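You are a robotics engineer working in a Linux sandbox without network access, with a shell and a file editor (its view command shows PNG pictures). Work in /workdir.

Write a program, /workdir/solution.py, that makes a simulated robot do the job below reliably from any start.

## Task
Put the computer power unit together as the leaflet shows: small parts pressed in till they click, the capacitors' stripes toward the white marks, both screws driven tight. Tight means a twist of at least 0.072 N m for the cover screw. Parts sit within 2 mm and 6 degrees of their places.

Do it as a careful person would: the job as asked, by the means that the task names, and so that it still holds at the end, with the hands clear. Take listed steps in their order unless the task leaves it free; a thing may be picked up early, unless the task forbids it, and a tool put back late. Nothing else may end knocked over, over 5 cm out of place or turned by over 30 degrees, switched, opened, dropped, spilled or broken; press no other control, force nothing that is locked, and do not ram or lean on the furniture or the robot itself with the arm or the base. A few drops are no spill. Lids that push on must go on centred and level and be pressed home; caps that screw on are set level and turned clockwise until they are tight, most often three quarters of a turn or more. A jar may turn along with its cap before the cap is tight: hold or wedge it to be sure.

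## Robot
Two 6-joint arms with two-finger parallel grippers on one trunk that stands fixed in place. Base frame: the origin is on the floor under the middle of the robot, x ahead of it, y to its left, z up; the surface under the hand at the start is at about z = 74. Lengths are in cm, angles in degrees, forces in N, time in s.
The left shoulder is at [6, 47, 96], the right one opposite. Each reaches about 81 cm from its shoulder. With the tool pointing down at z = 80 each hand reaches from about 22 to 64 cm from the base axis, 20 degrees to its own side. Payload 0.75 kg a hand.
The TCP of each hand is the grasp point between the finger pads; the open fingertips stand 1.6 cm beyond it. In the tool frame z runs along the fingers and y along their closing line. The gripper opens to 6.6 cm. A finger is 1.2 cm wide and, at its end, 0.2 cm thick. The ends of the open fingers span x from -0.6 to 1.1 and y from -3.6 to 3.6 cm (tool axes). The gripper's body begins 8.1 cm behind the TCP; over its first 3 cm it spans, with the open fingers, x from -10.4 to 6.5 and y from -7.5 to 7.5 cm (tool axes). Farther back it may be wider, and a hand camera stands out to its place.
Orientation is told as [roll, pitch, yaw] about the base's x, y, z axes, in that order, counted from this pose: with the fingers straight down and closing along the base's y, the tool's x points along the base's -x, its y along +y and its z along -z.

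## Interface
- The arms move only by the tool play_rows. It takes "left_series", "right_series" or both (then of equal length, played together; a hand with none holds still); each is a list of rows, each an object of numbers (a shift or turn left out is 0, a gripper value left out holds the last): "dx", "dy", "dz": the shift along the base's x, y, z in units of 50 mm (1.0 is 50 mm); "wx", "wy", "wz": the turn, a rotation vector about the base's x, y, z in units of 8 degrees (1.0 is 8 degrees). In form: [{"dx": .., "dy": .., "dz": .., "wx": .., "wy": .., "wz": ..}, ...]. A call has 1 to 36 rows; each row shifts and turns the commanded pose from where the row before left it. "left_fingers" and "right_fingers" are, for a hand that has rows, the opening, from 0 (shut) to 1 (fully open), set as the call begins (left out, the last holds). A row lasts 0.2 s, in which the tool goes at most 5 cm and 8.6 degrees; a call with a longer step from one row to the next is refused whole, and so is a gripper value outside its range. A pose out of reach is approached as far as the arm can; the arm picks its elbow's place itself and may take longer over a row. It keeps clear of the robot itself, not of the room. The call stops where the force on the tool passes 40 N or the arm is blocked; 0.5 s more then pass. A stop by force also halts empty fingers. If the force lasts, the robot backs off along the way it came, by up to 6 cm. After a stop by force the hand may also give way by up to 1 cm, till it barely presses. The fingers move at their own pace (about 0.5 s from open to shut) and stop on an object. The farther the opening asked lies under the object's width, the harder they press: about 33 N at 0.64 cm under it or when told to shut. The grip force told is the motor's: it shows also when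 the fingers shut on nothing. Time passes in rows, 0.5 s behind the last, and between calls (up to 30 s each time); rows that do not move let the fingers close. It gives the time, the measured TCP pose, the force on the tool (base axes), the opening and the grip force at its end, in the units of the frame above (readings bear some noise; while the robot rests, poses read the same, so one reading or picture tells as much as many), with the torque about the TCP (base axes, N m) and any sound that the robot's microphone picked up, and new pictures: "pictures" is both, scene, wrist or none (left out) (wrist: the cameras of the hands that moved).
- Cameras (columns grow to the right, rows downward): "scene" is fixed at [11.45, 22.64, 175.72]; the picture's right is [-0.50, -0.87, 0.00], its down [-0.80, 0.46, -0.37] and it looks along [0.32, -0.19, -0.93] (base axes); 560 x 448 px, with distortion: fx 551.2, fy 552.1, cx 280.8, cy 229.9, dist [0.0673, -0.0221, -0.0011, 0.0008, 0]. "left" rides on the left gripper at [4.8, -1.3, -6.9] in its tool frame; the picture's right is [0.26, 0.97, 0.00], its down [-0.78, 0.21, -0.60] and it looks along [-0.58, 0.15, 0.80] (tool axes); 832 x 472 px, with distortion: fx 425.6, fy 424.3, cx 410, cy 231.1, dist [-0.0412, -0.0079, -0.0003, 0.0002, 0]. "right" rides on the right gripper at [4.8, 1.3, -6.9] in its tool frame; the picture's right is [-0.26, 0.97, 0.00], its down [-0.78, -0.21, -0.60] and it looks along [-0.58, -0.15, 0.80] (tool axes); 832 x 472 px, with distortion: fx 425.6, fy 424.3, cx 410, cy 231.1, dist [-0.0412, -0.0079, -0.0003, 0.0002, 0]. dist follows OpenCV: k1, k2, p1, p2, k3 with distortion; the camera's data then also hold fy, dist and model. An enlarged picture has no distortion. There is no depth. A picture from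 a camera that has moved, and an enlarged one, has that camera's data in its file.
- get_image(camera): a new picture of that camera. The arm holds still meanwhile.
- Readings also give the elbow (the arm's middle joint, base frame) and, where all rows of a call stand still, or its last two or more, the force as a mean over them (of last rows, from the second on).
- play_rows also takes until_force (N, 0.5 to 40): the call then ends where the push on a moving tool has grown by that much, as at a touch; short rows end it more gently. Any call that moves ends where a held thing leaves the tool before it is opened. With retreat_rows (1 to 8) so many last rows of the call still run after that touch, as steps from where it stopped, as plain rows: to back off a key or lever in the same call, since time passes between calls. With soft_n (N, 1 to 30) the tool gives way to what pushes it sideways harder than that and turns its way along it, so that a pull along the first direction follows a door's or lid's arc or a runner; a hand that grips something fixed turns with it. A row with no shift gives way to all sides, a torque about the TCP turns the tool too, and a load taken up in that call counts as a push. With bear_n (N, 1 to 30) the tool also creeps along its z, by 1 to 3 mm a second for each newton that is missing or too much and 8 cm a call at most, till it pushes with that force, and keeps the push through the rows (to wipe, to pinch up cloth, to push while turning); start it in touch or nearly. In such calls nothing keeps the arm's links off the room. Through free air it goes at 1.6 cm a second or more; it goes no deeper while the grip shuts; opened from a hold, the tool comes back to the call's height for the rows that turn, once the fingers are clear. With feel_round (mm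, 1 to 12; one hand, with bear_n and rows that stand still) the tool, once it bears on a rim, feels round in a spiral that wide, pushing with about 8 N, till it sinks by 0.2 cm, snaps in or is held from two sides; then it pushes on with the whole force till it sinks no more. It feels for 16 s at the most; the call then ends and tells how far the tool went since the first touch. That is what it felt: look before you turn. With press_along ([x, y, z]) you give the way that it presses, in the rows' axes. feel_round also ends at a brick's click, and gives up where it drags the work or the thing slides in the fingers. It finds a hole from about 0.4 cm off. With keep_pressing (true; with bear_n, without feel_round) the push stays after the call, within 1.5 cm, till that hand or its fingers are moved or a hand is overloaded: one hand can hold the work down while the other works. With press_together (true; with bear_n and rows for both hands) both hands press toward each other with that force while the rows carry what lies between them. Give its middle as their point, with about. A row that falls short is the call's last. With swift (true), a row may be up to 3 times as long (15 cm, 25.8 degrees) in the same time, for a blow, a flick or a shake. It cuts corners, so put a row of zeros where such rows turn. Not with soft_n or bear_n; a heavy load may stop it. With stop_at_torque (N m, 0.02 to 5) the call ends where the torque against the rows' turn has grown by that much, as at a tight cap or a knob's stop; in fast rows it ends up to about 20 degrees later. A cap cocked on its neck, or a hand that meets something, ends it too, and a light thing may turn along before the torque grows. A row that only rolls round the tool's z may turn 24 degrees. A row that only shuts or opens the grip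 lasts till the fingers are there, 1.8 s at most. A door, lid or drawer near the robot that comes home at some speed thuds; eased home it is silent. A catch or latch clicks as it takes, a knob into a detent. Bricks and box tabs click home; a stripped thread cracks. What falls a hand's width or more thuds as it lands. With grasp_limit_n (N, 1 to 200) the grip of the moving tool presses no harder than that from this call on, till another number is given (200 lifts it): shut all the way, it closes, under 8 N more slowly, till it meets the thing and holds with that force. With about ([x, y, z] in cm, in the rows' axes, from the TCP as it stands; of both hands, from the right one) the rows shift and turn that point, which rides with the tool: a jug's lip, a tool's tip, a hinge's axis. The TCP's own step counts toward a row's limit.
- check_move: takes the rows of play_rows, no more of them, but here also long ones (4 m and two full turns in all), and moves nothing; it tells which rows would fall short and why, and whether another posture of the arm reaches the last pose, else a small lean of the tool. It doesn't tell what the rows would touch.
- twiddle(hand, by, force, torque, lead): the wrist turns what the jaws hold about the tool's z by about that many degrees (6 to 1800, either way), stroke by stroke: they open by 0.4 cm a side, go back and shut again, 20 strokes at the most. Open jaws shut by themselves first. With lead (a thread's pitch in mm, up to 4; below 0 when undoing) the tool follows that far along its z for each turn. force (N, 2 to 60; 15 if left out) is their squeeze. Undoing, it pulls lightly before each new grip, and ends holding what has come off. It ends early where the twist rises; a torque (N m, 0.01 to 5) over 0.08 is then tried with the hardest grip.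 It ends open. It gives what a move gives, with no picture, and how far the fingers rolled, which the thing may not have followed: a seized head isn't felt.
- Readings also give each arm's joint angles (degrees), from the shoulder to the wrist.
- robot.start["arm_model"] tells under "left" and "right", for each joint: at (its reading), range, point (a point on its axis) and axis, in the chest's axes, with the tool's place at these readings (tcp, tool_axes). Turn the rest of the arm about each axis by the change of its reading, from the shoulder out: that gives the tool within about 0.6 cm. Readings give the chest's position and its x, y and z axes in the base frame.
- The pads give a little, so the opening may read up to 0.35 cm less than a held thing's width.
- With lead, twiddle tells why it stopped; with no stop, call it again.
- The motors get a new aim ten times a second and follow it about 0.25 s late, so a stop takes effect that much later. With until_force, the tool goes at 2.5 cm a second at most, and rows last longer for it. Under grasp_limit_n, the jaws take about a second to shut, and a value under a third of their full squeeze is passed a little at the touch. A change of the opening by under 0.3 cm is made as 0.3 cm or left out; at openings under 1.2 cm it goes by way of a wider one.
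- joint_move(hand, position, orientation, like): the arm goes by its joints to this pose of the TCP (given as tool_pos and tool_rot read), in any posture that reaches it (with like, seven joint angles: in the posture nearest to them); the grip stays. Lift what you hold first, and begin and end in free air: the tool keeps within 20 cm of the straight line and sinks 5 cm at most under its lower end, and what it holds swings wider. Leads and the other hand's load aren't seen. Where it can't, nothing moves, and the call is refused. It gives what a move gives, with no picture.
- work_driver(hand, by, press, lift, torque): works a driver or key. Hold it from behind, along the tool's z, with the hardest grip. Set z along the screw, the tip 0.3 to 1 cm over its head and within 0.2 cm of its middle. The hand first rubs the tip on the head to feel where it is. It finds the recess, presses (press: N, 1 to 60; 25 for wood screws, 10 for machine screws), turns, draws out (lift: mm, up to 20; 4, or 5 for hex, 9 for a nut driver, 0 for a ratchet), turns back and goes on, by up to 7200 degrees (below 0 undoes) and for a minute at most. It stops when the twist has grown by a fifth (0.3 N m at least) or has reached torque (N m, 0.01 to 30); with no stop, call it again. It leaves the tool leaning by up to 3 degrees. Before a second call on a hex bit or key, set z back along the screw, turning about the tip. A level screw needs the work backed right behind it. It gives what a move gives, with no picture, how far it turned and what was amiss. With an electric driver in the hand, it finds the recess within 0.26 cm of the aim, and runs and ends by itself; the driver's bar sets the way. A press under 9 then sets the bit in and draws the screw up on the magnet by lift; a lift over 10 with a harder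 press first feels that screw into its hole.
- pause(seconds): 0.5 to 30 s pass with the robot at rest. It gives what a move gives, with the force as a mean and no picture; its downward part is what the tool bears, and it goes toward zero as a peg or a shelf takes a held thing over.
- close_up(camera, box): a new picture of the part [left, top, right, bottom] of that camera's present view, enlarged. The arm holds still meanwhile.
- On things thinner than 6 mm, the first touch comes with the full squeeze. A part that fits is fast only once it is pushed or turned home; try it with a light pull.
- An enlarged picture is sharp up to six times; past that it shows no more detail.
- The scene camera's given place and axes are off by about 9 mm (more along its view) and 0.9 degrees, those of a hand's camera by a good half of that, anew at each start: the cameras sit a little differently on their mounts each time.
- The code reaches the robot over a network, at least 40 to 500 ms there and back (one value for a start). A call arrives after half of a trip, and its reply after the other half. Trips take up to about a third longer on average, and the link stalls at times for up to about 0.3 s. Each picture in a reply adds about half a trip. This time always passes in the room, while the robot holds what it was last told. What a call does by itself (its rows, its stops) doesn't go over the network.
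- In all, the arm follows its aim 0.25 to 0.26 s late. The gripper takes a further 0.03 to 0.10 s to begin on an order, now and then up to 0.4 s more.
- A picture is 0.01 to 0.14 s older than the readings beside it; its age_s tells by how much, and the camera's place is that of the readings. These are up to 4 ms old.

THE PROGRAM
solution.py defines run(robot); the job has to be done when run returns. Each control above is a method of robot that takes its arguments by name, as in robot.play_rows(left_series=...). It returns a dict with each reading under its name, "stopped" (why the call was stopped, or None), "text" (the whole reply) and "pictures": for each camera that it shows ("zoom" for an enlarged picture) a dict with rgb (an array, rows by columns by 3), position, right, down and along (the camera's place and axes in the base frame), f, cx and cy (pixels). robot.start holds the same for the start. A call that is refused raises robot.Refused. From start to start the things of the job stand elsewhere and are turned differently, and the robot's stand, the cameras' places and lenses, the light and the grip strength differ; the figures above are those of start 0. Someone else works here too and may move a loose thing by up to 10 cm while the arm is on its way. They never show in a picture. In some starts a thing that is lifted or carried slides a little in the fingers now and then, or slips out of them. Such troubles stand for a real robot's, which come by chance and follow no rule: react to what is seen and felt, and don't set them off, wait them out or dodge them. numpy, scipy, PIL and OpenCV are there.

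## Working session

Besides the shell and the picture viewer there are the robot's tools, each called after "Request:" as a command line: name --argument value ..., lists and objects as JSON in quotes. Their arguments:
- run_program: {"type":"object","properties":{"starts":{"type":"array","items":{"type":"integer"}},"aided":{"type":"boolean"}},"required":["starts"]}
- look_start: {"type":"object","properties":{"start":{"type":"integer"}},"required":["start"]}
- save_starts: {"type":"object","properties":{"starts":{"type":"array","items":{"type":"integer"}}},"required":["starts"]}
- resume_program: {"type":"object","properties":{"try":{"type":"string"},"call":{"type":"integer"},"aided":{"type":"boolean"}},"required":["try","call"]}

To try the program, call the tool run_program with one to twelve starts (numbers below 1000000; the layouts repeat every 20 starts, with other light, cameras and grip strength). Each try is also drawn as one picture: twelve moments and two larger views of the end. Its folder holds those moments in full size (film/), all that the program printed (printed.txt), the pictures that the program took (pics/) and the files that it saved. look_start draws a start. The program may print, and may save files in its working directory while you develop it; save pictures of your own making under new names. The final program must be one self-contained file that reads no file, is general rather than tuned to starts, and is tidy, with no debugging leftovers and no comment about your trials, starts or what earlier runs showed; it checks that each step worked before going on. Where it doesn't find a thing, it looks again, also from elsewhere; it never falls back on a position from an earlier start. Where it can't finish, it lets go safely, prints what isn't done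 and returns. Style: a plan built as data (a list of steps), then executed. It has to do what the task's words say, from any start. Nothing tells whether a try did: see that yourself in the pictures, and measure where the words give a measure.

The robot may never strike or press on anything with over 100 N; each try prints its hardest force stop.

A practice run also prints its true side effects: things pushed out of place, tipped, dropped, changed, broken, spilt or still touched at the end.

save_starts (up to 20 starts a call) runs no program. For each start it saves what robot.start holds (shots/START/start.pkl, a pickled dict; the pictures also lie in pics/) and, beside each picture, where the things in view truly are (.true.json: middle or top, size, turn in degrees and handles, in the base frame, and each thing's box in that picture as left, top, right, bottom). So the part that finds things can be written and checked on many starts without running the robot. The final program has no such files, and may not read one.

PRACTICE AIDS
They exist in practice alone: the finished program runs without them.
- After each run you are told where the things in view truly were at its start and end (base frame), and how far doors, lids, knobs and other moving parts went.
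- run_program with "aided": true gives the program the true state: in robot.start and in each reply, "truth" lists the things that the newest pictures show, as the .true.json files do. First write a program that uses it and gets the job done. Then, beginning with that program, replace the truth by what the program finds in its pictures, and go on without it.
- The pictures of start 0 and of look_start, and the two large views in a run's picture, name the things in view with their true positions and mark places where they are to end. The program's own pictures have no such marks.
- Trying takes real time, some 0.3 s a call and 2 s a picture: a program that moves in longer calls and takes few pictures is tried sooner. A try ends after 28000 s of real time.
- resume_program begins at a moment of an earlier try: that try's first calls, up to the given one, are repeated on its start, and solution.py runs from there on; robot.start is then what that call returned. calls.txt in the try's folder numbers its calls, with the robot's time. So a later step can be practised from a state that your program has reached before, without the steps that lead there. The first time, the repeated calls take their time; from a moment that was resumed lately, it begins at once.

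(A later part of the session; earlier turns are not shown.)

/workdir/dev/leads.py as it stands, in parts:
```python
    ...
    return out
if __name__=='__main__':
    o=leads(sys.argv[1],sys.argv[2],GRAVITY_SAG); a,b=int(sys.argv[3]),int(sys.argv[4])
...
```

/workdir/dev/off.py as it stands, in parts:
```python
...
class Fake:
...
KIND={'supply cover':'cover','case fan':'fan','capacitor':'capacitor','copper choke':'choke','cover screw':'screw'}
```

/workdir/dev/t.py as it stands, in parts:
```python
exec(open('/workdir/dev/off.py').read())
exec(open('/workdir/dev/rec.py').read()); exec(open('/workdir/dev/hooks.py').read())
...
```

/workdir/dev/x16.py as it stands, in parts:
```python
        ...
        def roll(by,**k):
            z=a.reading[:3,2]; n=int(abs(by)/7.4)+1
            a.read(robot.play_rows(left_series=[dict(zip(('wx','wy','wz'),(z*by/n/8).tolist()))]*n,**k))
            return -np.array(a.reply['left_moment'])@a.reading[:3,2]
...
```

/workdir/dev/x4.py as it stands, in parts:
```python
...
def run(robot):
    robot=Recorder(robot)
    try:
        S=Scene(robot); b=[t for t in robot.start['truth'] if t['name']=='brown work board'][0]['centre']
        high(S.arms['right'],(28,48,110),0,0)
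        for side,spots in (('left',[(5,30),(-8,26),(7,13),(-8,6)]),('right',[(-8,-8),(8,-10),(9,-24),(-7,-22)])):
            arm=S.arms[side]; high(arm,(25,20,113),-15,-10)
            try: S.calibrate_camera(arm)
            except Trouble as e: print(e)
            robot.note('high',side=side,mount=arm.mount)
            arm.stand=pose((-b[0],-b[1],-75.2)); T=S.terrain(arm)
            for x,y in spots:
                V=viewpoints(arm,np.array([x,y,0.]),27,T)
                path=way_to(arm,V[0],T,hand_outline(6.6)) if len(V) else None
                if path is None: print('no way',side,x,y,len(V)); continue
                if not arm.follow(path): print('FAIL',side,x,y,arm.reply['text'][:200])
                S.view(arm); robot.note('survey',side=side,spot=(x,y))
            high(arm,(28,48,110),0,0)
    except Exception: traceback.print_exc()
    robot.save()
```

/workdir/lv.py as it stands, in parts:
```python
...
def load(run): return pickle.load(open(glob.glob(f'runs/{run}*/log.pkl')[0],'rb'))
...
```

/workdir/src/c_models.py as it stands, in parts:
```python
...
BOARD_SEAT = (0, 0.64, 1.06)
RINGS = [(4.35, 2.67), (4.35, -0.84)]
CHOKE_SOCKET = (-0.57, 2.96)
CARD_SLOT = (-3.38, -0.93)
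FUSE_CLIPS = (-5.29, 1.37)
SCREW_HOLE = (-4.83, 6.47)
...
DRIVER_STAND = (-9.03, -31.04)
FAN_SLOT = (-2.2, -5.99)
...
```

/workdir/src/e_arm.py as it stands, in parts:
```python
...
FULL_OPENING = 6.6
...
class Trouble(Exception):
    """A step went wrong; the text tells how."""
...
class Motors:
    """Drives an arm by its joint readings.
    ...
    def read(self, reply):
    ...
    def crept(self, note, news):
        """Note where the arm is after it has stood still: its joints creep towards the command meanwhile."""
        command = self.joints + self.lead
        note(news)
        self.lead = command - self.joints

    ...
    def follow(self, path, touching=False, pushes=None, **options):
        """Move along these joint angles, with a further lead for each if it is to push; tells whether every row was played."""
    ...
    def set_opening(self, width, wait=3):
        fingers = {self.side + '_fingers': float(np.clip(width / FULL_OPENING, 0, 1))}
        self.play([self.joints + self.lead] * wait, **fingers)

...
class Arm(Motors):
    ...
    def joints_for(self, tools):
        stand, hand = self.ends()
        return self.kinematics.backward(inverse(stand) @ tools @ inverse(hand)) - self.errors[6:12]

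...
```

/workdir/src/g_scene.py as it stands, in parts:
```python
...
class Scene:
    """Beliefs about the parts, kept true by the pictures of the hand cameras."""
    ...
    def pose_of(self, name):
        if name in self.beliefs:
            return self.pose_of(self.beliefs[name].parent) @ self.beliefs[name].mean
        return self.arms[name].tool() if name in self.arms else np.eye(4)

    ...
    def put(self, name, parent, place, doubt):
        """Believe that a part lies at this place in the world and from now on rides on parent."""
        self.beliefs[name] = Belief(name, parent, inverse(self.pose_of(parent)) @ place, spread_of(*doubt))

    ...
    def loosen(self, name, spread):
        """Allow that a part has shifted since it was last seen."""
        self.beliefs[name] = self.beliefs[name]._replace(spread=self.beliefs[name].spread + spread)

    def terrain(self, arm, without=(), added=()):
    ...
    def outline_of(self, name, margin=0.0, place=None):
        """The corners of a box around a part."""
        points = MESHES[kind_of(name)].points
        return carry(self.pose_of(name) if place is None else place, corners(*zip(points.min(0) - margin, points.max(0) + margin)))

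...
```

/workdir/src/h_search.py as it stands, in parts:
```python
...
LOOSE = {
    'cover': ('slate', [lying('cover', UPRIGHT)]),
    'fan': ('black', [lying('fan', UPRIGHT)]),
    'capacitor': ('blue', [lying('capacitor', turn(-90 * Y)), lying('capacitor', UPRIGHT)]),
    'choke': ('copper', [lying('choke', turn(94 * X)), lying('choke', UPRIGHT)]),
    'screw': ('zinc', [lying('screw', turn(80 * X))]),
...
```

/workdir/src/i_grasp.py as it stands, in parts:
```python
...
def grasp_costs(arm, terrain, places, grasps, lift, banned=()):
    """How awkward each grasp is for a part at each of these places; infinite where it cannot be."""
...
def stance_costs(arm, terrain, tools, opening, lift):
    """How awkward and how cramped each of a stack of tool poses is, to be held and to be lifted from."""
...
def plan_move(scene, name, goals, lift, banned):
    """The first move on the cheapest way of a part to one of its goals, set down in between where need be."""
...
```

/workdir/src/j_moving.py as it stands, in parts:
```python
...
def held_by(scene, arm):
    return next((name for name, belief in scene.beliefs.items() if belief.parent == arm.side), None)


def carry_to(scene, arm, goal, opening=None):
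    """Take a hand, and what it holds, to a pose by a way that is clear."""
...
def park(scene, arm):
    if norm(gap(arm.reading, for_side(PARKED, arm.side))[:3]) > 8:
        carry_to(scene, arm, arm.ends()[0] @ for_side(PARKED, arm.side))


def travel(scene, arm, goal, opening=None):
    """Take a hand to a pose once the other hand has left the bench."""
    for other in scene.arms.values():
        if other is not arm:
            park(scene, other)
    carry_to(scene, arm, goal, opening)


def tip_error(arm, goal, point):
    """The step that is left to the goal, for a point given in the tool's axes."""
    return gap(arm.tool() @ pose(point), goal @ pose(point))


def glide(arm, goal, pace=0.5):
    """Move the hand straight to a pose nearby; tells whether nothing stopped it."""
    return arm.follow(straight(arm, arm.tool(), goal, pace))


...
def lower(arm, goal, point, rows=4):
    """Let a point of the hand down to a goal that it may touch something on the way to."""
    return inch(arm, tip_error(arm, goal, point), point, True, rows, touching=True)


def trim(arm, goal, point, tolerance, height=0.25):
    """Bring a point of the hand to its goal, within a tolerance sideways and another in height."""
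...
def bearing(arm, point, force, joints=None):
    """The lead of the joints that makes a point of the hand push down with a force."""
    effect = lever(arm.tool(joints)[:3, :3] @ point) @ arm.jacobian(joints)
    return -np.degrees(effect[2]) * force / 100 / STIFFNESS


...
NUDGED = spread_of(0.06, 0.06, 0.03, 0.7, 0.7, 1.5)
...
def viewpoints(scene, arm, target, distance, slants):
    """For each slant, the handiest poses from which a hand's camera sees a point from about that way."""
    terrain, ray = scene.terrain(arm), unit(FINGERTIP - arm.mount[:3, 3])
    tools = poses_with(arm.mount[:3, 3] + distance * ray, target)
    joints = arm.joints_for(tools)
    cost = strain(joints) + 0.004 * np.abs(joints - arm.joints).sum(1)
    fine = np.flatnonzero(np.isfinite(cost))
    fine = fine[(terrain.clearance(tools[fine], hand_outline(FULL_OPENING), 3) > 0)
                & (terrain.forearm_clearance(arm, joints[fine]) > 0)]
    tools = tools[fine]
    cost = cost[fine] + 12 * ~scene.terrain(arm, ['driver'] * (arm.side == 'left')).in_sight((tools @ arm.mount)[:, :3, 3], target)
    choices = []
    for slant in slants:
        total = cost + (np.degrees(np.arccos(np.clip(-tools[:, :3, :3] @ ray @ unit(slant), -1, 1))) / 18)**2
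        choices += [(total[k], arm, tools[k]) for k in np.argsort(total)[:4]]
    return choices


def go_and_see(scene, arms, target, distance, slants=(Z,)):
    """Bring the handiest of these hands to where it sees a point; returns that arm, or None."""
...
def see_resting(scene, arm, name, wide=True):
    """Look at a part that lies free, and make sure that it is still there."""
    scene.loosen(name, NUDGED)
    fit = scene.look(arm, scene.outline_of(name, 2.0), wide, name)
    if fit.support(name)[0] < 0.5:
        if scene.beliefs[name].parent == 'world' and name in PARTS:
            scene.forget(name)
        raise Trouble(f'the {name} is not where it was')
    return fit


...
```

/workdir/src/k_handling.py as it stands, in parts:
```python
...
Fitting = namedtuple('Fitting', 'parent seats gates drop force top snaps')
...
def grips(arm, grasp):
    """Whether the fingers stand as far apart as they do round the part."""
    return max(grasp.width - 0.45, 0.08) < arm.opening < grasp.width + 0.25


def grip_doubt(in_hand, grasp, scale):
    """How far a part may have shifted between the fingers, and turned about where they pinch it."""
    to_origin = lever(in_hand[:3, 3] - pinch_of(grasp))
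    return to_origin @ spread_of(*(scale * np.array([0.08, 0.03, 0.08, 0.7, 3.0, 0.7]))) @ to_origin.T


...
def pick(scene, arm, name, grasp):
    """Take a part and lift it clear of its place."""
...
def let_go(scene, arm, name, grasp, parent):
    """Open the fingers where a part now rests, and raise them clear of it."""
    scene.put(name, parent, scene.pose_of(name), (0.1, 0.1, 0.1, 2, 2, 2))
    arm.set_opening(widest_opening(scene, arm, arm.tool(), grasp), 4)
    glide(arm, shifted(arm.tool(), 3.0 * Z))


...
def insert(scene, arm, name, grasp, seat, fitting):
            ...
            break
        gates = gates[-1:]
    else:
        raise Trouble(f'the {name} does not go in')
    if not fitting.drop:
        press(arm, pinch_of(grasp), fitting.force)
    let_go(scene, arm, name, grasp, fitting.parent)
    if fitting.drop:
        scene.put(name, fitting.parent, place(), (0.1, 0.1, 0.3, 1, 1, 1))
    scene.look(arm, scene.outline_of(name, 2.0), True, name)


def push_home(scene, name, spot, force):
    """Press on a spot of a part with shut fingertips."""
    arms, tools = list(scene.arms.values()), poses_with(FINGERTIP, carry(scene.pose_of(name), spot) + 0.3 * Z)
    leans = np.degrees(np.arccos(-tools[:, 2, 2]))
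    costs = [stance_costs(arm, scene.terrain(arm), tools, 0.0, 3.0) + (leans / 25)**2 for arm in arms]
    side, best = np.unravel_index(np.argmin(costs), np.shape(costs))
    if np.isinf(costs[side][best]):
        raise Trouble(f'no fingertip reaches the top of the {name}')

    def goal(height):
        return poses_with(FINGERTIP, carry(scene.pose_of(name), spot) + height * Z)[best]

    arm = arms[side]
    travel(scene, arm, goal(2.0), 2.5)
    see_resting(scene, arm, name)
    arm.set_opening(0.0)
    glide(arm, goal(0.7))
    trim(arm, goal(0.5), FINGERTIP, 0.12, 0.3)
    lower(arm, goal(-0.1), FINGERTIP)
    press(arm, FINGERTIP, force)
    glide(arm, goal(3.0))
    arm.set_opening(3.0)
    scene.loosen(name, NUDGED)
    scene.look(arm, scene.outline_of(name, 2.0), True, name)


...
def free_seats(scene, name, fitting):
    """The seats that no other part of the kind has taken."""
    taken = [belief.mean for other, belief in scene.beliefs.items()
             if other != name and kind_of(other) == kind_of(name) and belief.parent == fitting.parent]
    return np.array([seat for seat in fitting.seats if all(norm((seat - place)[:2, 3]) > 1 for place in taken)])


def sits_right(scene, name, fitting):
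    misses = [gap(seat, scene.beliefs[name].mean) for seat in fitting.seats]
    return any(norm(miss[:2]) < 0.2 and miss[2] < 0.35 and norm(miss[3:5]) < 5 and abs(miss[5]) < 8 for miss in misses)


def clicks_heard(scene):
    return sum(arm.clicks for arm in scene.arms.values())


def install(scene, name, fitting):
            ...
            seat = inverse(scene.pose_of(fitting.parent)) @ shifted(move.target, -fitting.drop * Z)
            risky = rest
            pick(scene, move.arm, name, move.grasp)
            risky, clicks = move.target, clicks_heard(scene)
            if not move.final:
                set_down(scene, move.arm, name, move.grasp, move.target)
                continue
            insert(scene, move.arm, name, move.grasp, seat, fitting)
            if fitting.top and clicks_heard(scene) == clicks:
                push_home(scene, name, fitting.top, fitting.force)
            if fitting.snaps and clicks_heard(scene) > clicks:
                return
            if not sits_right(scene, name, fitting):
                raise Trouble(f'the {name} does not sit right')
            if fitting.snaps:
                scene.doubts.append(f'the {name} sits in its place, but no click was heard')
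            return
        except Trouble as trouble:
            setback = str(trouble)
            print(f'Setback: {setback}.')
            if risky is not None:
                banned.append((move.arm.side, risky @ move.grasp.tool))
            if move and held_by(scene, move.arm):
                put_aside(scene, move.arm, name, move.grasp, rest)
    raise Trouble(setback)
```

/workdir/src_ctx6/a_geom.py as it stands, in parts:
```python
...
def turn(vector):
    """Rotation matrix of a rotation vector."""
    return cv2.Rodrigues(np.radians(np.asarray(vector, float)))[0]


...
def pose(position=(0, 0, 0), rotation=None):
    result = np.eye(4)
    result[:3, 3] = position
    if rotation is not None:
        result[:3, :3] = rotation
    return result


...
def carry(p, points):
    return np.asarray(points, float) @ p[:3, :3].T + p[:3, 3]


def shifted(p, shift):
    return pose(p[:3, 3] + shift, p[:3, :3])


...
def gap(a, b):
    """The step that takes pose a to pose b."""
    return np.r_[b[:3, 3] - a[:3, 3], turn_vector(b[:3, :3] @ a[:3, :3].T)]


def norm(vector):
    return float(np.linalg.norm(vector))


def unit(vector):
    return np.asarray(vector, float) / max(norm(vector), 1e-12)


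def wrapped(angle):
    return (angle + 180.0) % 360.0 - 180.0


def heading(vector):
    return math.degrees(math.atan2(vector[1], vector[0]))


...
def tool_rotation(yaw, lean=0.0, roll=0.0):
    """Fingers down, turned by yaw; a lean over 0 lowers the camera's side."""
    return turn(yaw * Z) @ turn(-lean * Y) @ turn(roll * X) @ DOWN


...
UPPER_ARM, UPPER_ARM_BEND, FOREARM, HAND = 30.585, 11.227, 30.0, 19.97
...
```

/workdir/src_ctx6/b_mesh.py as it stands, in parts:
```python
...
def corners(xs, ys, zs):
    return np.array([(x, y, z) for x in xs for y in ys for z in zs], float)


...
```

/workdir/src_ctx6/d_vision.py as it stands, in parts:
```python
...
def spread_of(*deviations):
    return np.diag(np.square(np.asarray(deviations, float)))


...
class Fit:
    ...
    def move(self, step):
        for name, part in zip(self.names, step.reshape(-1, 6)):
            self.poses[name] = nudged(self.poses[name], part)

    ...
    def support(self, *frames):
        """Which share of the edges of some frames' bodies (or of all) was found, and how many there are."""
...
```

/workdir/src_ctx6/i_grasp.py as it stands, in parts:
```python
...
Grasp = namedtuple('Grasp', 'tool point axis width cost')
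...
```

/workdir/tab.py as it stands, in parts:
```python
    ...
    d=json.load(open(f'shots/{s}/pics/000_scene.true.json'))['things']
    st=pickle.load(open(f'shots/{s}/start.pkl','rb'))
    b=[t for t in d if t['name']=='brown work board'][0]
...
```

```bash
cd /workdir && python3 - <<'EOF'
def sub(f,a,b):
    t=open(f).read(); assert t.count(a)==1,(f,a,t.count(a)); open(f,'w').write(t.replace(a,b))
sub('src/j_moving.py',"scene.terrain(arm, ['driver'] * (arm.side == 'left'))","scene.terrain(arm, ['driver'])")
k='src/k_handling.py'
sub(k,'''        scene.put(name, fitting.parent, place(), (0.1, 0.1, 0.3, 1, 1, 1))
    scene.look(arm, scene.outline_of(name, 2.0), True, name)
''','''        scene.put(name, fitting.parent, place(), (0.1, 0.1, 0.3, 1, 1, 1))
''')
sub(k,'''    scene.loosen(name, NUDGED)
    scene.look(arm, scene.outline_of(name, 2.0), True, name)
''','''    return arm
''')
sub(k,'"""Press on a spot of a part with shut fingertips."""','"""Press on a spot of a part with shut fingertips; returns the arm that did."""')
sub(k,'''def sits_right(scene, name, fitting):
    misses = [gap(seat, scene.beliefs[name].mean) for seat in fitting.seats]
    return any(norm(miss[:2]) < 0.2 and miss[2] < 0.35 and norm(miss[3:5]) < 5 and abs(miss[5]) < 8 for miss in misses)
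''','''def sits_right(scene, arm, name, fitting):
    """Whether a hand that is over a part sees it in one of its seats."""
    scene.loosen(name, NUDGED)
    seen = scene.look(arm, scene.outline_of(name, 2.0), True, name).support(name)[0] > 0.4
    misses = [gap(seat, scene.beliefs[name].mean) for seat in fitting.seats]
    return seen and any(norm(miss[:2]) < 0.2 and miss[2] < 0.35 and norm(miss[3:5]) < 5 and abs(miss[5]) < 8 for miss in misses)
''')
sub(k,'''            if fitting.top and clicks_heard(scene) == clicks:
                push_home(scene, name, fitting.top, fitting.force)
            if fitting.snaps and clicks_heard(scene) > clicks:
                return
            if not sits_right(scene, name, fitting):
                raise Trouble(f'the {name} does not sit right')
            if fitting.snaps:
                scene.doubts.append(f'the {name} sits in its place, but no click was heard')
            return
''','''            arm = push_home(scene, name, fitting.top, fitting.force) if fitting.top and clicks_heard(scene) == clicks else move.arm
            clicked = clicks_heard(scene) > clicks
            if not sits_right(scene, arm, name, fitting) and not clicked:
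                raise Trouble(f'the {name} does not sit right')
            if fitting.snaps and not clicked:
                scene.doubts.append(f'the {name} sits in its place, but no click was heard')
            return
''')
EOF
cat > src/l_screws.py <<'EOF'
# ---------------------------------------------------------------- screws
# The fingertips run a screw down, which takes many turns; the driver then tightens it. Both work
# in clockwise strokes about the screw's axis, with the hand leaning where the screw is far away.

HEADINGS = np.arange(0, 360, 5)
SPINS = np.array([pose(rotation=turn(angle * Z)) for angle in HEADINGS])
COVER_TOP, SHANK, HEAD_TOP, PITCH, FREE_RUN = 7.76, 1.18, 1.56, 0.07, 2300
TUBE_MOUTH, HANDLE_HEIGHT, HANDLE_WIDTH, DRIVER_LEAN = 7.54, 16.3, 3.3, 55
DRIVING_FORCE, TIGHT_TWIST = 10, 0.2
Stroke = namedtuple('Stroke', 'cost first span')


def about(centre, angle, hold):
    """The tool pose that a hold has on an upright axis through centre, at a heading."""
    return pose(centre, turn(angle * Z)) @ hold


def heading_costs(arm, terrain, centre, hold, opening):
    """How awkward a hold is at each of the headings."""
    tools = pose(centre) @ SPINS @ hold
    joints, cost = arm.joints_for(tools), stance_costs(arm, terrain, tools, opening, 1.0)
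    with np.errstate(invalid='ignore'):
        jump = np.abs(joints - np.roll(joints, 1, 0)).max(1)
        return np.where(jump < 20, cost + (jump / 12)**2, np.inf)


def best_stroke(costs, spans, haste):
    """The stroke that best weighs an easy way and an easy start against a long span."""
    strokes = []
    for span in spans:
        total = np.mean([np.roll(costs, k) for k in range(span // 5 + 1)], 0) + 1.5 * costs + haste / span
        strokes.append(Stroke(total.min(), HEADINGS[np.argmin(total)], span))
    return min(strokes)


def swing(arm, centre, hold, start, end, point=None, force=0.0):
    """Turn a hold about an upright axis from one heading to another, bearing down with a point of the hand if told."""
    angles = np.linspace(start, end, int(abs(end - start) / 6) + 2)[1:]
    path = arm.joints_for(np.array([about(centre, angle, hold) for angle in angles]))
    return arm.follow(path, force > 0, np.array([bearing(arm, point, force, joints) for joints in path]) if force else None)


def hole_of(scene, name):
    """The cover's hole that a screw stands in, in the cover's axes."""
    return np.sign(scene.beliefs[name].mean[0, 3] * SCREW_HOLE[0]) * np.array([*SCREW_HOLE, 0])


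def reckon_screw(scene, name, turned):
    """Believe a screw to stand in its hole, as deep as that many degrees have taken it."""
    height = COVER_TOP - SHANK + max(FREE_RUN - turned, 0) / 360 * PITCH
    scene.put(name, 'cover', scene.pose_of('cover') @ pose(hole_of(scene, name) + height * Z), (0.03, 0.03, 0.05, 0.5, 0.5, 0.5))


def finger_hold(lean):
    """The tool pose for pinching a head on the z axis with the fingertips on z = 0, and the point that pinches."""
    rotation, pinch = tool_rotation(0, lean), FINGERTIP + lean / 70 * X
    rise = (0.5 - abs(lean) / 70) * abs(math.sin(math.radians(lean)))
    return pose(rise * Z - rotation @ pinch, rotation), pinch


def run_down(scene, name):
    """Turn a screw in with the fingertips till it is finger-tight; they slip on it from then on."""
    def centre(height):
        return carry(scene.pose_of('cover'), hole_of(scene, name) + (COVER_TOP + height) * Z)

    def offer(arm, terrain, lean):
        stroke = best_stroke(heading_costs(arm, terrain, centre(0.2), finger_hold(lean)[0], 2.2), range(50, 171, 20), 300)
        return stroke.cost + (lean / 30)**2, stroke, arm, lean

    terrains = [(arm, scene.terrain(arm, [name])) for arm in scene.arms.values()]
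    offers = [offer(arm, terrain, lean) for arm, terrain in terrains for lean in (0, 15, -15, 25, -25, 35, -35)]
    cost, (_, first, span), arm, lean = min(offers, key=lambda entry: entry[0])
    if np.isinf(cost):
        raise Trouble(f'no hand can turn the {name}')
    (hold, pinch), turned, misses = finger_hold(lean), 0.0, 0
    travel(scene, arm, about(centre(2.5), first, hold), 2.2)
    while turned < 1.15 * FREE_RUN:
        reckon_screw(scene, name, turned)
        scene.look(arm, scene.outline_of(name, 1.0), not turned)
        trim(arm, about(centre(0.3), first, hold), pinch, 0.08, 0.25)
        lower(arm, about(centre(-0.2), first, hold), pinch, 2)
        arm.set_opening(0.0, 4)
        gained = 0.0
        if 0.6 < arm.opening < 1.0:
            swing(arm, centre(-0.05), hold, first, first - span, pinch, 2.0)
            gained = span + tip_error(arm, about(centre(0), first - span, hold), pinch)[5]
        arm.set_opening(2.2, 3)
        swing(arm, centre(0.6), hold, first - gained, first)
        turned, misses = turned + max(gained - 5, 0), 0 if gained > 20 else misses + 1
        if misses > 5:
            raise Trouble(f'the fingers get no grip on the {name}')
    glide(arm, about(centre(3.0), first, hold))
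    reckon_screw(scene, name, turned)


class Driver:
    """The screwdriver, held aslant in the right hand. The left hand's camera watches its tip."""

    def __init__(self, scene):
        self.scene, self.arm, self.helper = scene, scene.arms['right'], scene.arms['left']
        self.grasp, self.taken_at = None, None

    def held(self):
        return held_by(self.scene, self.arm) == 'driver'

    def tip(self):
        return self.scene.beliefs['driver'].mean[:3, 3]

    def hold(self):
        """The tool pose that stands the driver upright on the origin."""
        up = self.scene.beliefs['driver'].mean[:3, 2]
        across = unit(Y - up * up[1])
        rotation = np.array([np.cross(across, up), across, up])
        return pose(-rotation @ self.tip(), rotation)

    def take(self, angle=None):
        """Take the driver from its tube, at a heading that is a given one to within quarter turns."""
        scene, arm, handle = self.scene, self.arm, HANDLE_HEIGHT * Z
        scene.loosen('driver', spread_of(0.2, 0.2, 0.05, 1.5, 1.5, 0))
        if go_and_see(scene, [arm], carry(scene.pose_of('driver'), handle), 24, [Z - Y, Z - X]):
            scene.look(arm, scene.outline_of('driver', 2.0), True, 'driver')
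        hold, place = pose(handle, tool_rotation(0, DRIVER_LEAN)) @ pose(-0.2 * X), scene.pose_of('driver')
        costs = heading_costs(arm, scene.terrain(arm), place[:3, 3], hold, 5.0)
        if angle is not None:
            costs += (wrapped(4 * (HEADINGS - angle)) / 8)**2
        self.taken_at = HEADINGS[np.argmin(costs)]
        tool = about((0, 0, 0), self.taken_at - heading(place[:3, 0]), hold)
        self.grasp = Grasp(tool, handle, tool[:3, 1], HANDLE_WIDTH, 0)
        pick(scene, arm, 'driver', self.grasp)

    def look(self, target, shift, wide=False):
        """Look at the tip and a target under it, allowing that the driver has shifted so much in the hand."""
        scene, arm = self.scene, self.arm
        arm.crept(arm.read, scene.robot.pause(seconds=0.5))
        if not grips(arm, self.grasp):
            raise Trouble('the driver has slipped')
        doubt = grip_doubt(scene.beliefs['driver'].mean, self.grasp, shift) + spread_of(0.03, 0.03, 0.03, 0.1, 0.1, 0.1)
        scene.loosen('driver', doubt)
        around = np.vstack([target + corners(*[(-1.5, 1.5)] * 3), scene.pose_of('driver')[:3, 3] + 3 * Z])
        scene.look(self.helper, around, wide, 'driver')

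    def watch(self, target):
        """Bring the helper's camera to see the tip over a target from two sides in turn."""
        scene, helper = self.scene, self.helper
        slants = [turn(angle * Z) @ X + rise * Z for angle in range(45, 200, 22) for rise in (0.7, 1.2)]
        choices = sorted((choice for distance in (28, 38) for choice in viewpoints(scene, helper, target, distance, slants)),
                         key=lambda choice: choice[0])
        ways = [unit((tool @ helper.mount)[:3, 3] - target) for _, _, tool in choices]
        pairs = [(choices[j][0] + choices[k][0] + 40 * max(ways[j] @ ways[k] - 0.8, 0), k, j)
                 for j, k in itertools.combinations(range(len(choices)), 2)]
        scene.loosen('driver', spread_of(0.2, 0.2, 0.2, 0.5, 0.5, 0.1))
        for shift, k in zip((0.7, 0.0), min(pairs, default=())[1:]):
            carry_to(scene, helper, choices[k][2], FULL_OPENING)
            self.look(target, shift, True)

    def seat(self, head, angle):
        """Lower the tip into the recess of the head that head() locates, and press on it."""
        def goal(height):
            return about(head() + height * Z, angle, self.hold())

        for _ in range(6):
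            for height in (0.35, 0.15):
                trim(self.arm, goal(height), self.tip(), 0.07, 0.2)
                self.look(head(), 0.03)
            lower(self.arm, goal(-0.45), self.tip())
            self.look(head(), 0.1)
            miss = self.scene.pose_of('driver')[:3, 3] - head()
            if norm(miss[:2]) < 0.15 and miss[2] < 0.05:
                self.arm.follow([self.arm.joints] * 3, True, np.array([bearing(self.arm, self.tip(), DRIVING_FORCE)] * 3))
                self.look(head(), 0.3)
                return
            glide(self.arm, goal(0.8))
            self.look(head(), 0.15)
        raise Trouble('the driver does not find the recess')

    def twists(self, centre, first, span, force):
        """Turn clockwise in small steps, as far as the arm reaches; yields each heading and the twist read there."""
        hold = self.hold()
        for angle in range(first - 5, first - span - 1, -5):
            if not self.arm.joints_for(about(centre, angle, hold))[2] > UPPER_ARM_BEND + 8:
                return
            swing(self.arm, centre, hold, angle + 5, angle, self.tip(), force)
            yield angle, self.arm.reply['right_moment'][2]

    def stroke(self, head):
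        """Drive a screw by one stroke; returns whether it came tight, and how far the hand turned.

        The joints' friction shows in the twist, so the stroke is first made in free air.
        """
        scene, arm = self.scene, self.arm
        costs = heading_costs(arm, scene.terrain(arm), head() + 0.5 * Z, self.hold(), HANDLE_WIDTH)
        cost, first, span = best_stroke(costs, range(30, 131, 10), 400)
        if np.isinf(cost):
            raise Trouble('the driver does not reach the screw')
        travel(scene, arm, about(head() + 1.5 * Z, first, self.hold()))
        idle = dict(self.twists(head() + 1.5 * Z, first, span, 0.0))
        swing(arm, head() + 1.5 * Z, self.hold(), min(idle, default=first), first)
        self.watch(head())
        self.seat(head, first)
        park(scene, self.helper)
        tight, angle, before = False, first, 0.0
        for angle, twist in self.twists(head() - 0.3 * Z, first, first - min(idle, default=first), DRIVING_FORCE):
            tight = min(twist - idle[angle], before + 0.1) > TIGHT_TWIST
            before = twist - idle[angle]
            if tight:
                break
        arm.follow([arm.joints] * 3, True)
        glide(arm, shifted(arm.tool(), 1.5 * Z))
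        return tight, first - angle

    def put_back(self):
        """Stand the driver in its tube, turned as it was."""
        scene, arm, stand = self.scene, self.arm, np.array([*DRIVER_STAND, 0])

        def goal(height):
            return about(stand + height * Z, self.taken_at, self.hold())

        travel(scene, arm, goal(TUBE_MOUTH + 1.5))
        self.watch(stand + TUBE_MOUTH * Z)
        for _ in range(4):
            trim(arm, goal(TUBE_MOUTH + 0.6), self.tip(), 0.1)
            lower(arm, goal(TUBE_MOUTH - 0.9), self.tip())
            self.look(stand + TUBE_MOUTH * Z, 0.1)
            miss = scene.pose_of('driver')[:3, 3] - stand
            if norm(miss[:2]) < 0.6 and miss[2] < TUBE_MOUTH - 0.4:
                break
            glide(arm, goal(TUBE_MOUTH + 1.0))
            self.look(stand + TUBE_MOUTH * Z, 0.3)
        else:
            raise Trouble('the driver does not find its tube')
        park(scene, self.helper)
        glide(arm, goal(0.7))
        lower(arm, goal(-0.1), self.tip())
        let_go(scene, arm, 'driver', self.grasp, 'world')
        glide(arm, shifted(arm.tool(), 4.0 * Z))


def tighten(scene, name):
    """Drive a screw till its twist rises.

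    The bit takes the cross only every quarter turn. Where a stroke is shorter than that, the driver
    is taken anew, so that the next stroke goes on where the last one ended.
    """
    driver, angle, setbacks = scene.driver, None, 0
    for _ in range(24):
        try:
            if not driver.held():
                driver.take(angle)
            tight, span = driver.stroke(lambda: carry(scene.pose_of(name), HEAD_TOP * Z))
            if tight:
                return
            if span < 100:
                angle = driver.taken_at + span - 10
                driver.put_back()
        except Trouble as trouble:
            print(f'Setback: {trouble}.')
            setbacks += 1
            if setbacks > 4:
                raise
            if driver.held():
                driver.put_back()
    raise Trouble(f'the {name} does not come tight')


def stow_driver(scene):
    if scene.driver.held():
        scene.driver.put_back()
EOF
cat > src/m_plan.py <<'EOF'
# ---------------------------------------------------------------- the plan


def spun(position, count):
    """Seats at one position, turned in so many even steps."""
    return [pose(position, turn(360 * k / count * Z)) for k in range(count)]


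SCREW_SEATS = [seat for sign in (1, -1) for seat in spun((sign * SCREW_HOLE[0], sign * SCREW_HOLE[1], COVER_TOP - 0.72), 24)]
SCREW_FITTING = Fitting('cover', SCREW_SEATS, [(0, 0, 1.12), (0, 0, 1.0)], 0.22, 0, None, False)
BOARD_GATES = [(0, -0.5, 8.6), (0, -0.5, 6.2), (0, 0.1, 4.8), (0, 0.1, 2.5), (0, 0, 1.35)]

PLAN = [
    ('look the bench over', get_bearings),
    ('set the supply board on its pegs', install, 'board',
     Fitting('case', spun(BOARD_SEAT, 1), BOARD_GATES, 0, 15, None, False)),
    ('press in the fuse', install, 'fuse',
     Fitting('board', spun((*FUSE_CLIPS, 1.07), 1), [(0, 0, 1.05)], 0, 42, (0, 0, 0.31), True)),
    ('press in the choke', install, 'choke',
     Fitting('board', spun((*CHOKE_SOCKET, 0.08), 2), [(0, 0, 0.95)], 0, 54, (0, 0, 3.31), True)),
    ('press in the control card', install, 'card',
     Fitting('board', spun((*CARD_SLOT, 0.15), 1), [(0, 0, 1.0)], 0, 42, (0, 0, 4.63), True)),
    ('press in the first capacitor', install, 'capacitor 1',
     Fitting('board', spun((*RINGS[1], 0.08), 1), [(0, 0, 0.87)], 0, 42, (0, 0, 4.0), True)),
    ('press in the second capacitor', install, 'capacitor 2',
     Fitting('board', spun((*RINGS[0], 0.08), 1), [(0, 0, 0.87)], 0, 42, (0, 0, 4.0), True)),
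    ('slide in the fan', install, 'fan',
     Fitting('case', spun((*FAN_SLOT, 0.25), 1), [(0, 0.45, 8.7), (0, 0.05, 5.3)], 1.4, 20, (0, 0, 8.02), False)),
    ('put on the cover', install, 'cover',
     Fitting('case', spun((0, 0, 0.7), 2), [(0, 0, 8.3), (0, 0, 1.2)], 0, 10, None, False)),
    ('set the first screw in its hole', install, 'screw 1', SCREW_FITTING),
    ('run the first screw down', run_down, 'screw 1'),
    ('set the second screw in its hole', install, 'screw 2', SCREW_FITTING),
    ('run the second screw down', run_down, 'screw 2'),
    ('drive the first screw tight', tighten, 'screw 1'),
    ('drive the second screw tight', tighten, 'screw 2'),
    ('put the driver back', stow_driver),
]


def leave(scene):
    """Get the hands empty and clear of the work."""
    for arm in scene.arms.values():
        try:
            if held_by(scene, arm) == 'driver':
                scene.driver.put_back()
            park(scene, arm)
        except (Trouble, scene.robot.Refused) as trouble:
            print(f'The {arm.side} hand stays where it is: {trouble}.')


def carry_out(scene, steps):
    for number, (title, step, *arguments) in enumerate(steps):
        try:
            step(scene, *arguments)
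        except (Trouble, scene.robot.Refused) as trouble:
            print(f'Could not {title}: {trouble}.')
            print('Not done:', '; '.join(step[0] for step in steps[number:]) + '.')
            break
        print(f'Done: {title}.')
    for doubt in scene.doubts:
        print(f'Unsure: {doubt}.')
    leave(scene)


def run(robot):
    scene = Scene(robot)
    scene.driver = Driver(scene)
    carry_out(scene, PLAN)
EOF
cat > dev/plansim.py <<'EOF'
exec(open('/workdir/dev/off.py').read())
import json
Motors.may_reach=lambda s,j: True
def scene_for(s):
    st=pickle.load(open(f'shots/{s}/start.pkl','rb')); S=Scene(Fake({'start':st})); T={}
    for c in ('scene','left','right'):
        for t in json.load(open(f'shots/{s}/pics/000_{c}.true.json'))['things']:
            if not any(u['centre']==t['centre'] for u in T.get(t['name'],[])): T.setdefault(t['name'],[]).append(t)
    W=np.array([*T['brown work board'][0]['centre'][:2],75.2])
    for a in S.arms.values(): a.stand=pose(-W)
    S.put('driver','world',pose((-8.76,-31.1,0)),[.1]*6)
    for n,k in KIND.items():
        for j,t in enumerate(T.get(n,[])):
            yaw=t['yaw']+90 if k in('fan','cover') else t['yaw']+np.random.choice([90,-90])
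            S.put(k if k in('fan','cover','choke') else f'{k} {j+1}','world',pose((*(np.array(t['centre'])-W)[:2],0),turn(yaw*Z))@LOOSE[k][1][0],[.1]*6)
    return S,W
def lean_of(T): return math.degrees(math.acos(min(1,-T[2,2])))
if __name__=='__main__':
  for s in eval(sys.argv[1]):
    np.random.seed(s)
    S,W=scene_for(s); out='== %d %s'%(s,W[:2])
    for title,step,*args in PLAN:
        if step is not install: continue
        name,F=args
        if name not in S.beliefs: out+=f' | {name} ?'; continue
        out+=f' | {name[:3]+name[-1]}'
        for it in range(5):
            here=S.pose_of(name); seats=free_seats(S,name,F); goals=pose(F.drop*Z)@S.pose_of(F.parent)@seats; t=time.time()
            try: m=plan_move(S,name,goals,F.gates[0][2]+1.5-F.drop,[])
            except Trouble as e: out+=' FAIL'; m=None; break
            c0=grasp_costs(m.arm,S.terrain(m.arm),here[None],[m.grasp],3)[0,0]; c1=grasp_costs(m.arm,S.terrain(m.arm,[name]),m.target[None],[m.grasp],3)[0,0]
            out+=' %s%.0f>%.0f'%(m.arm.side[0].upper(),lean_of(here@m.grasp.tool),lean_of(m.target@m.grasp.tool))+('(%.0f,%.0f)'%(c0,c1) if max(c0,c1)>3.5 else '')+(' %.0fs'%(time.time()-t) if time.time()-t>8 else '')
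            if m.final: break
            S.put(name,'world',m.target,[.1]*6)
        S.put(name,F.parent,shifted(m.target,-F.drop*Z) if m and m.final else S.pose_of(F.parent)@seats[0],[.1]*6)
    print(out,flush=True)
EOF
export OMP_NUM_THREADS=1 OPENBLAS_NUM_THREADS=1; (timeout 560 python3 dev/plansim.py "range(0,20,2)" > /tmp/p0.txt 2>&1 &) ; timeout 560 python3 dev/plansim.py "range(1,20,2)" > /tmp/p1.txt 2>&1; cat /tmp/p0.txt /tmp/p1.txt
```

```text
== 0 [42.5  5.5] | boad L0>0 | fuse L0>0 | choe L23>23 11s L45>49 11s L8>8 | card L8>8 | cap1 L15>15 17s L45>45 17s L8>8 | cap2 L0>0 17s L45>45 17s L0>0 | fann L15>15 | covr R30>30 | scr1 R53>28(4,0) 15s | scr2 R45>35
== 2 [37.5  0.5] | boad L0>0 | fuse L0>0 | choe L0>0 13s L45>49 13s L8>8 | card L0>0 | cap1 FAIL | cap2 L45>45 18s L0>0 | fann L23>23 | covr R8>8 | scr1 R38>38 18s R45>35 18s | scr2 FAIL
== 4 [42.5  5.5] | boad L0>0 | fuse L0>0 | choe L0>0 11s L45>49 10s L8>8 | card L0>0 | cap1 L45>45 14s L8>8 | cap2 FAIL | fann L15>15 | covr R30>30 | scr1 R7>7 16s R45>35 16s | scr2 L38>42 15s
== 6 [37.5  0.5] | boad L0>0 | fuse L0>0 | choe L45>49 13s L8>8 | card L0>0 | cap1 L23>23 20s L45>45 20s L8>8 | cap2 L23>23(6,0) 21s L45>45 20s L0>0 | fann L23>23 | covr R8>8 | scr1 R0>0 21s R45>35 20s | scr2 R23>58(2,4) 20s
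== 8 [47.5  0.5] | boad L23>23 | fuse L0>0 | choe L52>41(4,1) 9s L8>8 | card L15>15 | cap1 L45>45 13s L23>23 | cap2 R23>23 13s R45>45 13s L23>23 | fann L8>8 R8>8 | covr R30>30 | scr1 R23>23 14s R45>35 14s | scr2 L15>15 15s L45>35 14s
== 1 [32.5 10.5] | boad L0>0 | fuse L10>10 | choe L38>56(1,5) 14s L8>8 | card L0>0 | cap1 L0>0 21s L45>45 21s L0>0 | cap2 L38>52 20s L0>0 | fann L0>0 | covr R23>23 | scr1 L7>8 18s L45>35 18s | scr2 FAIL
== 3 [42.5  0.5] | boad L8>8 | fuse L0>0 | choe L0>0 11s L45>49 11s L8>8 | card L0>0 | cap1 R8>8 15s R45>45 16s L15>15 | cap2 L0>0 15s L45>45 16s L8>8 | fann L30>30 | covr R15>15 | scr1 R0>0 15s R45>35 16s | scr2 R23>23 15s R45>35 16s
== 5 [47.5  0.5] | boad L23>23 | fuse L0>0 | choe L45>49(4,2) 9s L8>8 | card L15>15 | cap1 L45>45 13s L23>23 | cap2 R8>8 15s R45>45 15s L23>23 | fann L0>0 R8>8 | covr R30>30 | scr1 L8>8 15s L45>35 | scr2 R30>50(1,4) 16s
== 7 [37.5  0.5] | boad L0>0 | fuse L0>0 | choe L38>56(1,4) 15s L8>8 | card L0>0 | cap1 L15>15 22s L45>45 21s L8>8 | cap2 L0>0 21s L45>45 18s L0>0 | fann L23>23 | covr R8>8 | scr1 R23>23 18s R45>35 18s | screw 2 ?
== 9 [47.5  0.5] | boad L23>23 | fuse L0>0 | choe L45>49(4,2) 10s L8>8 | card L15>15 | cap1 L45>45 14s L23>23 | cap2 L38>53 15s L23>23 | fann L0>0 R8>8 | covr R30>30 | scr1 R45>35 | scr2 R45>35 15s
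```

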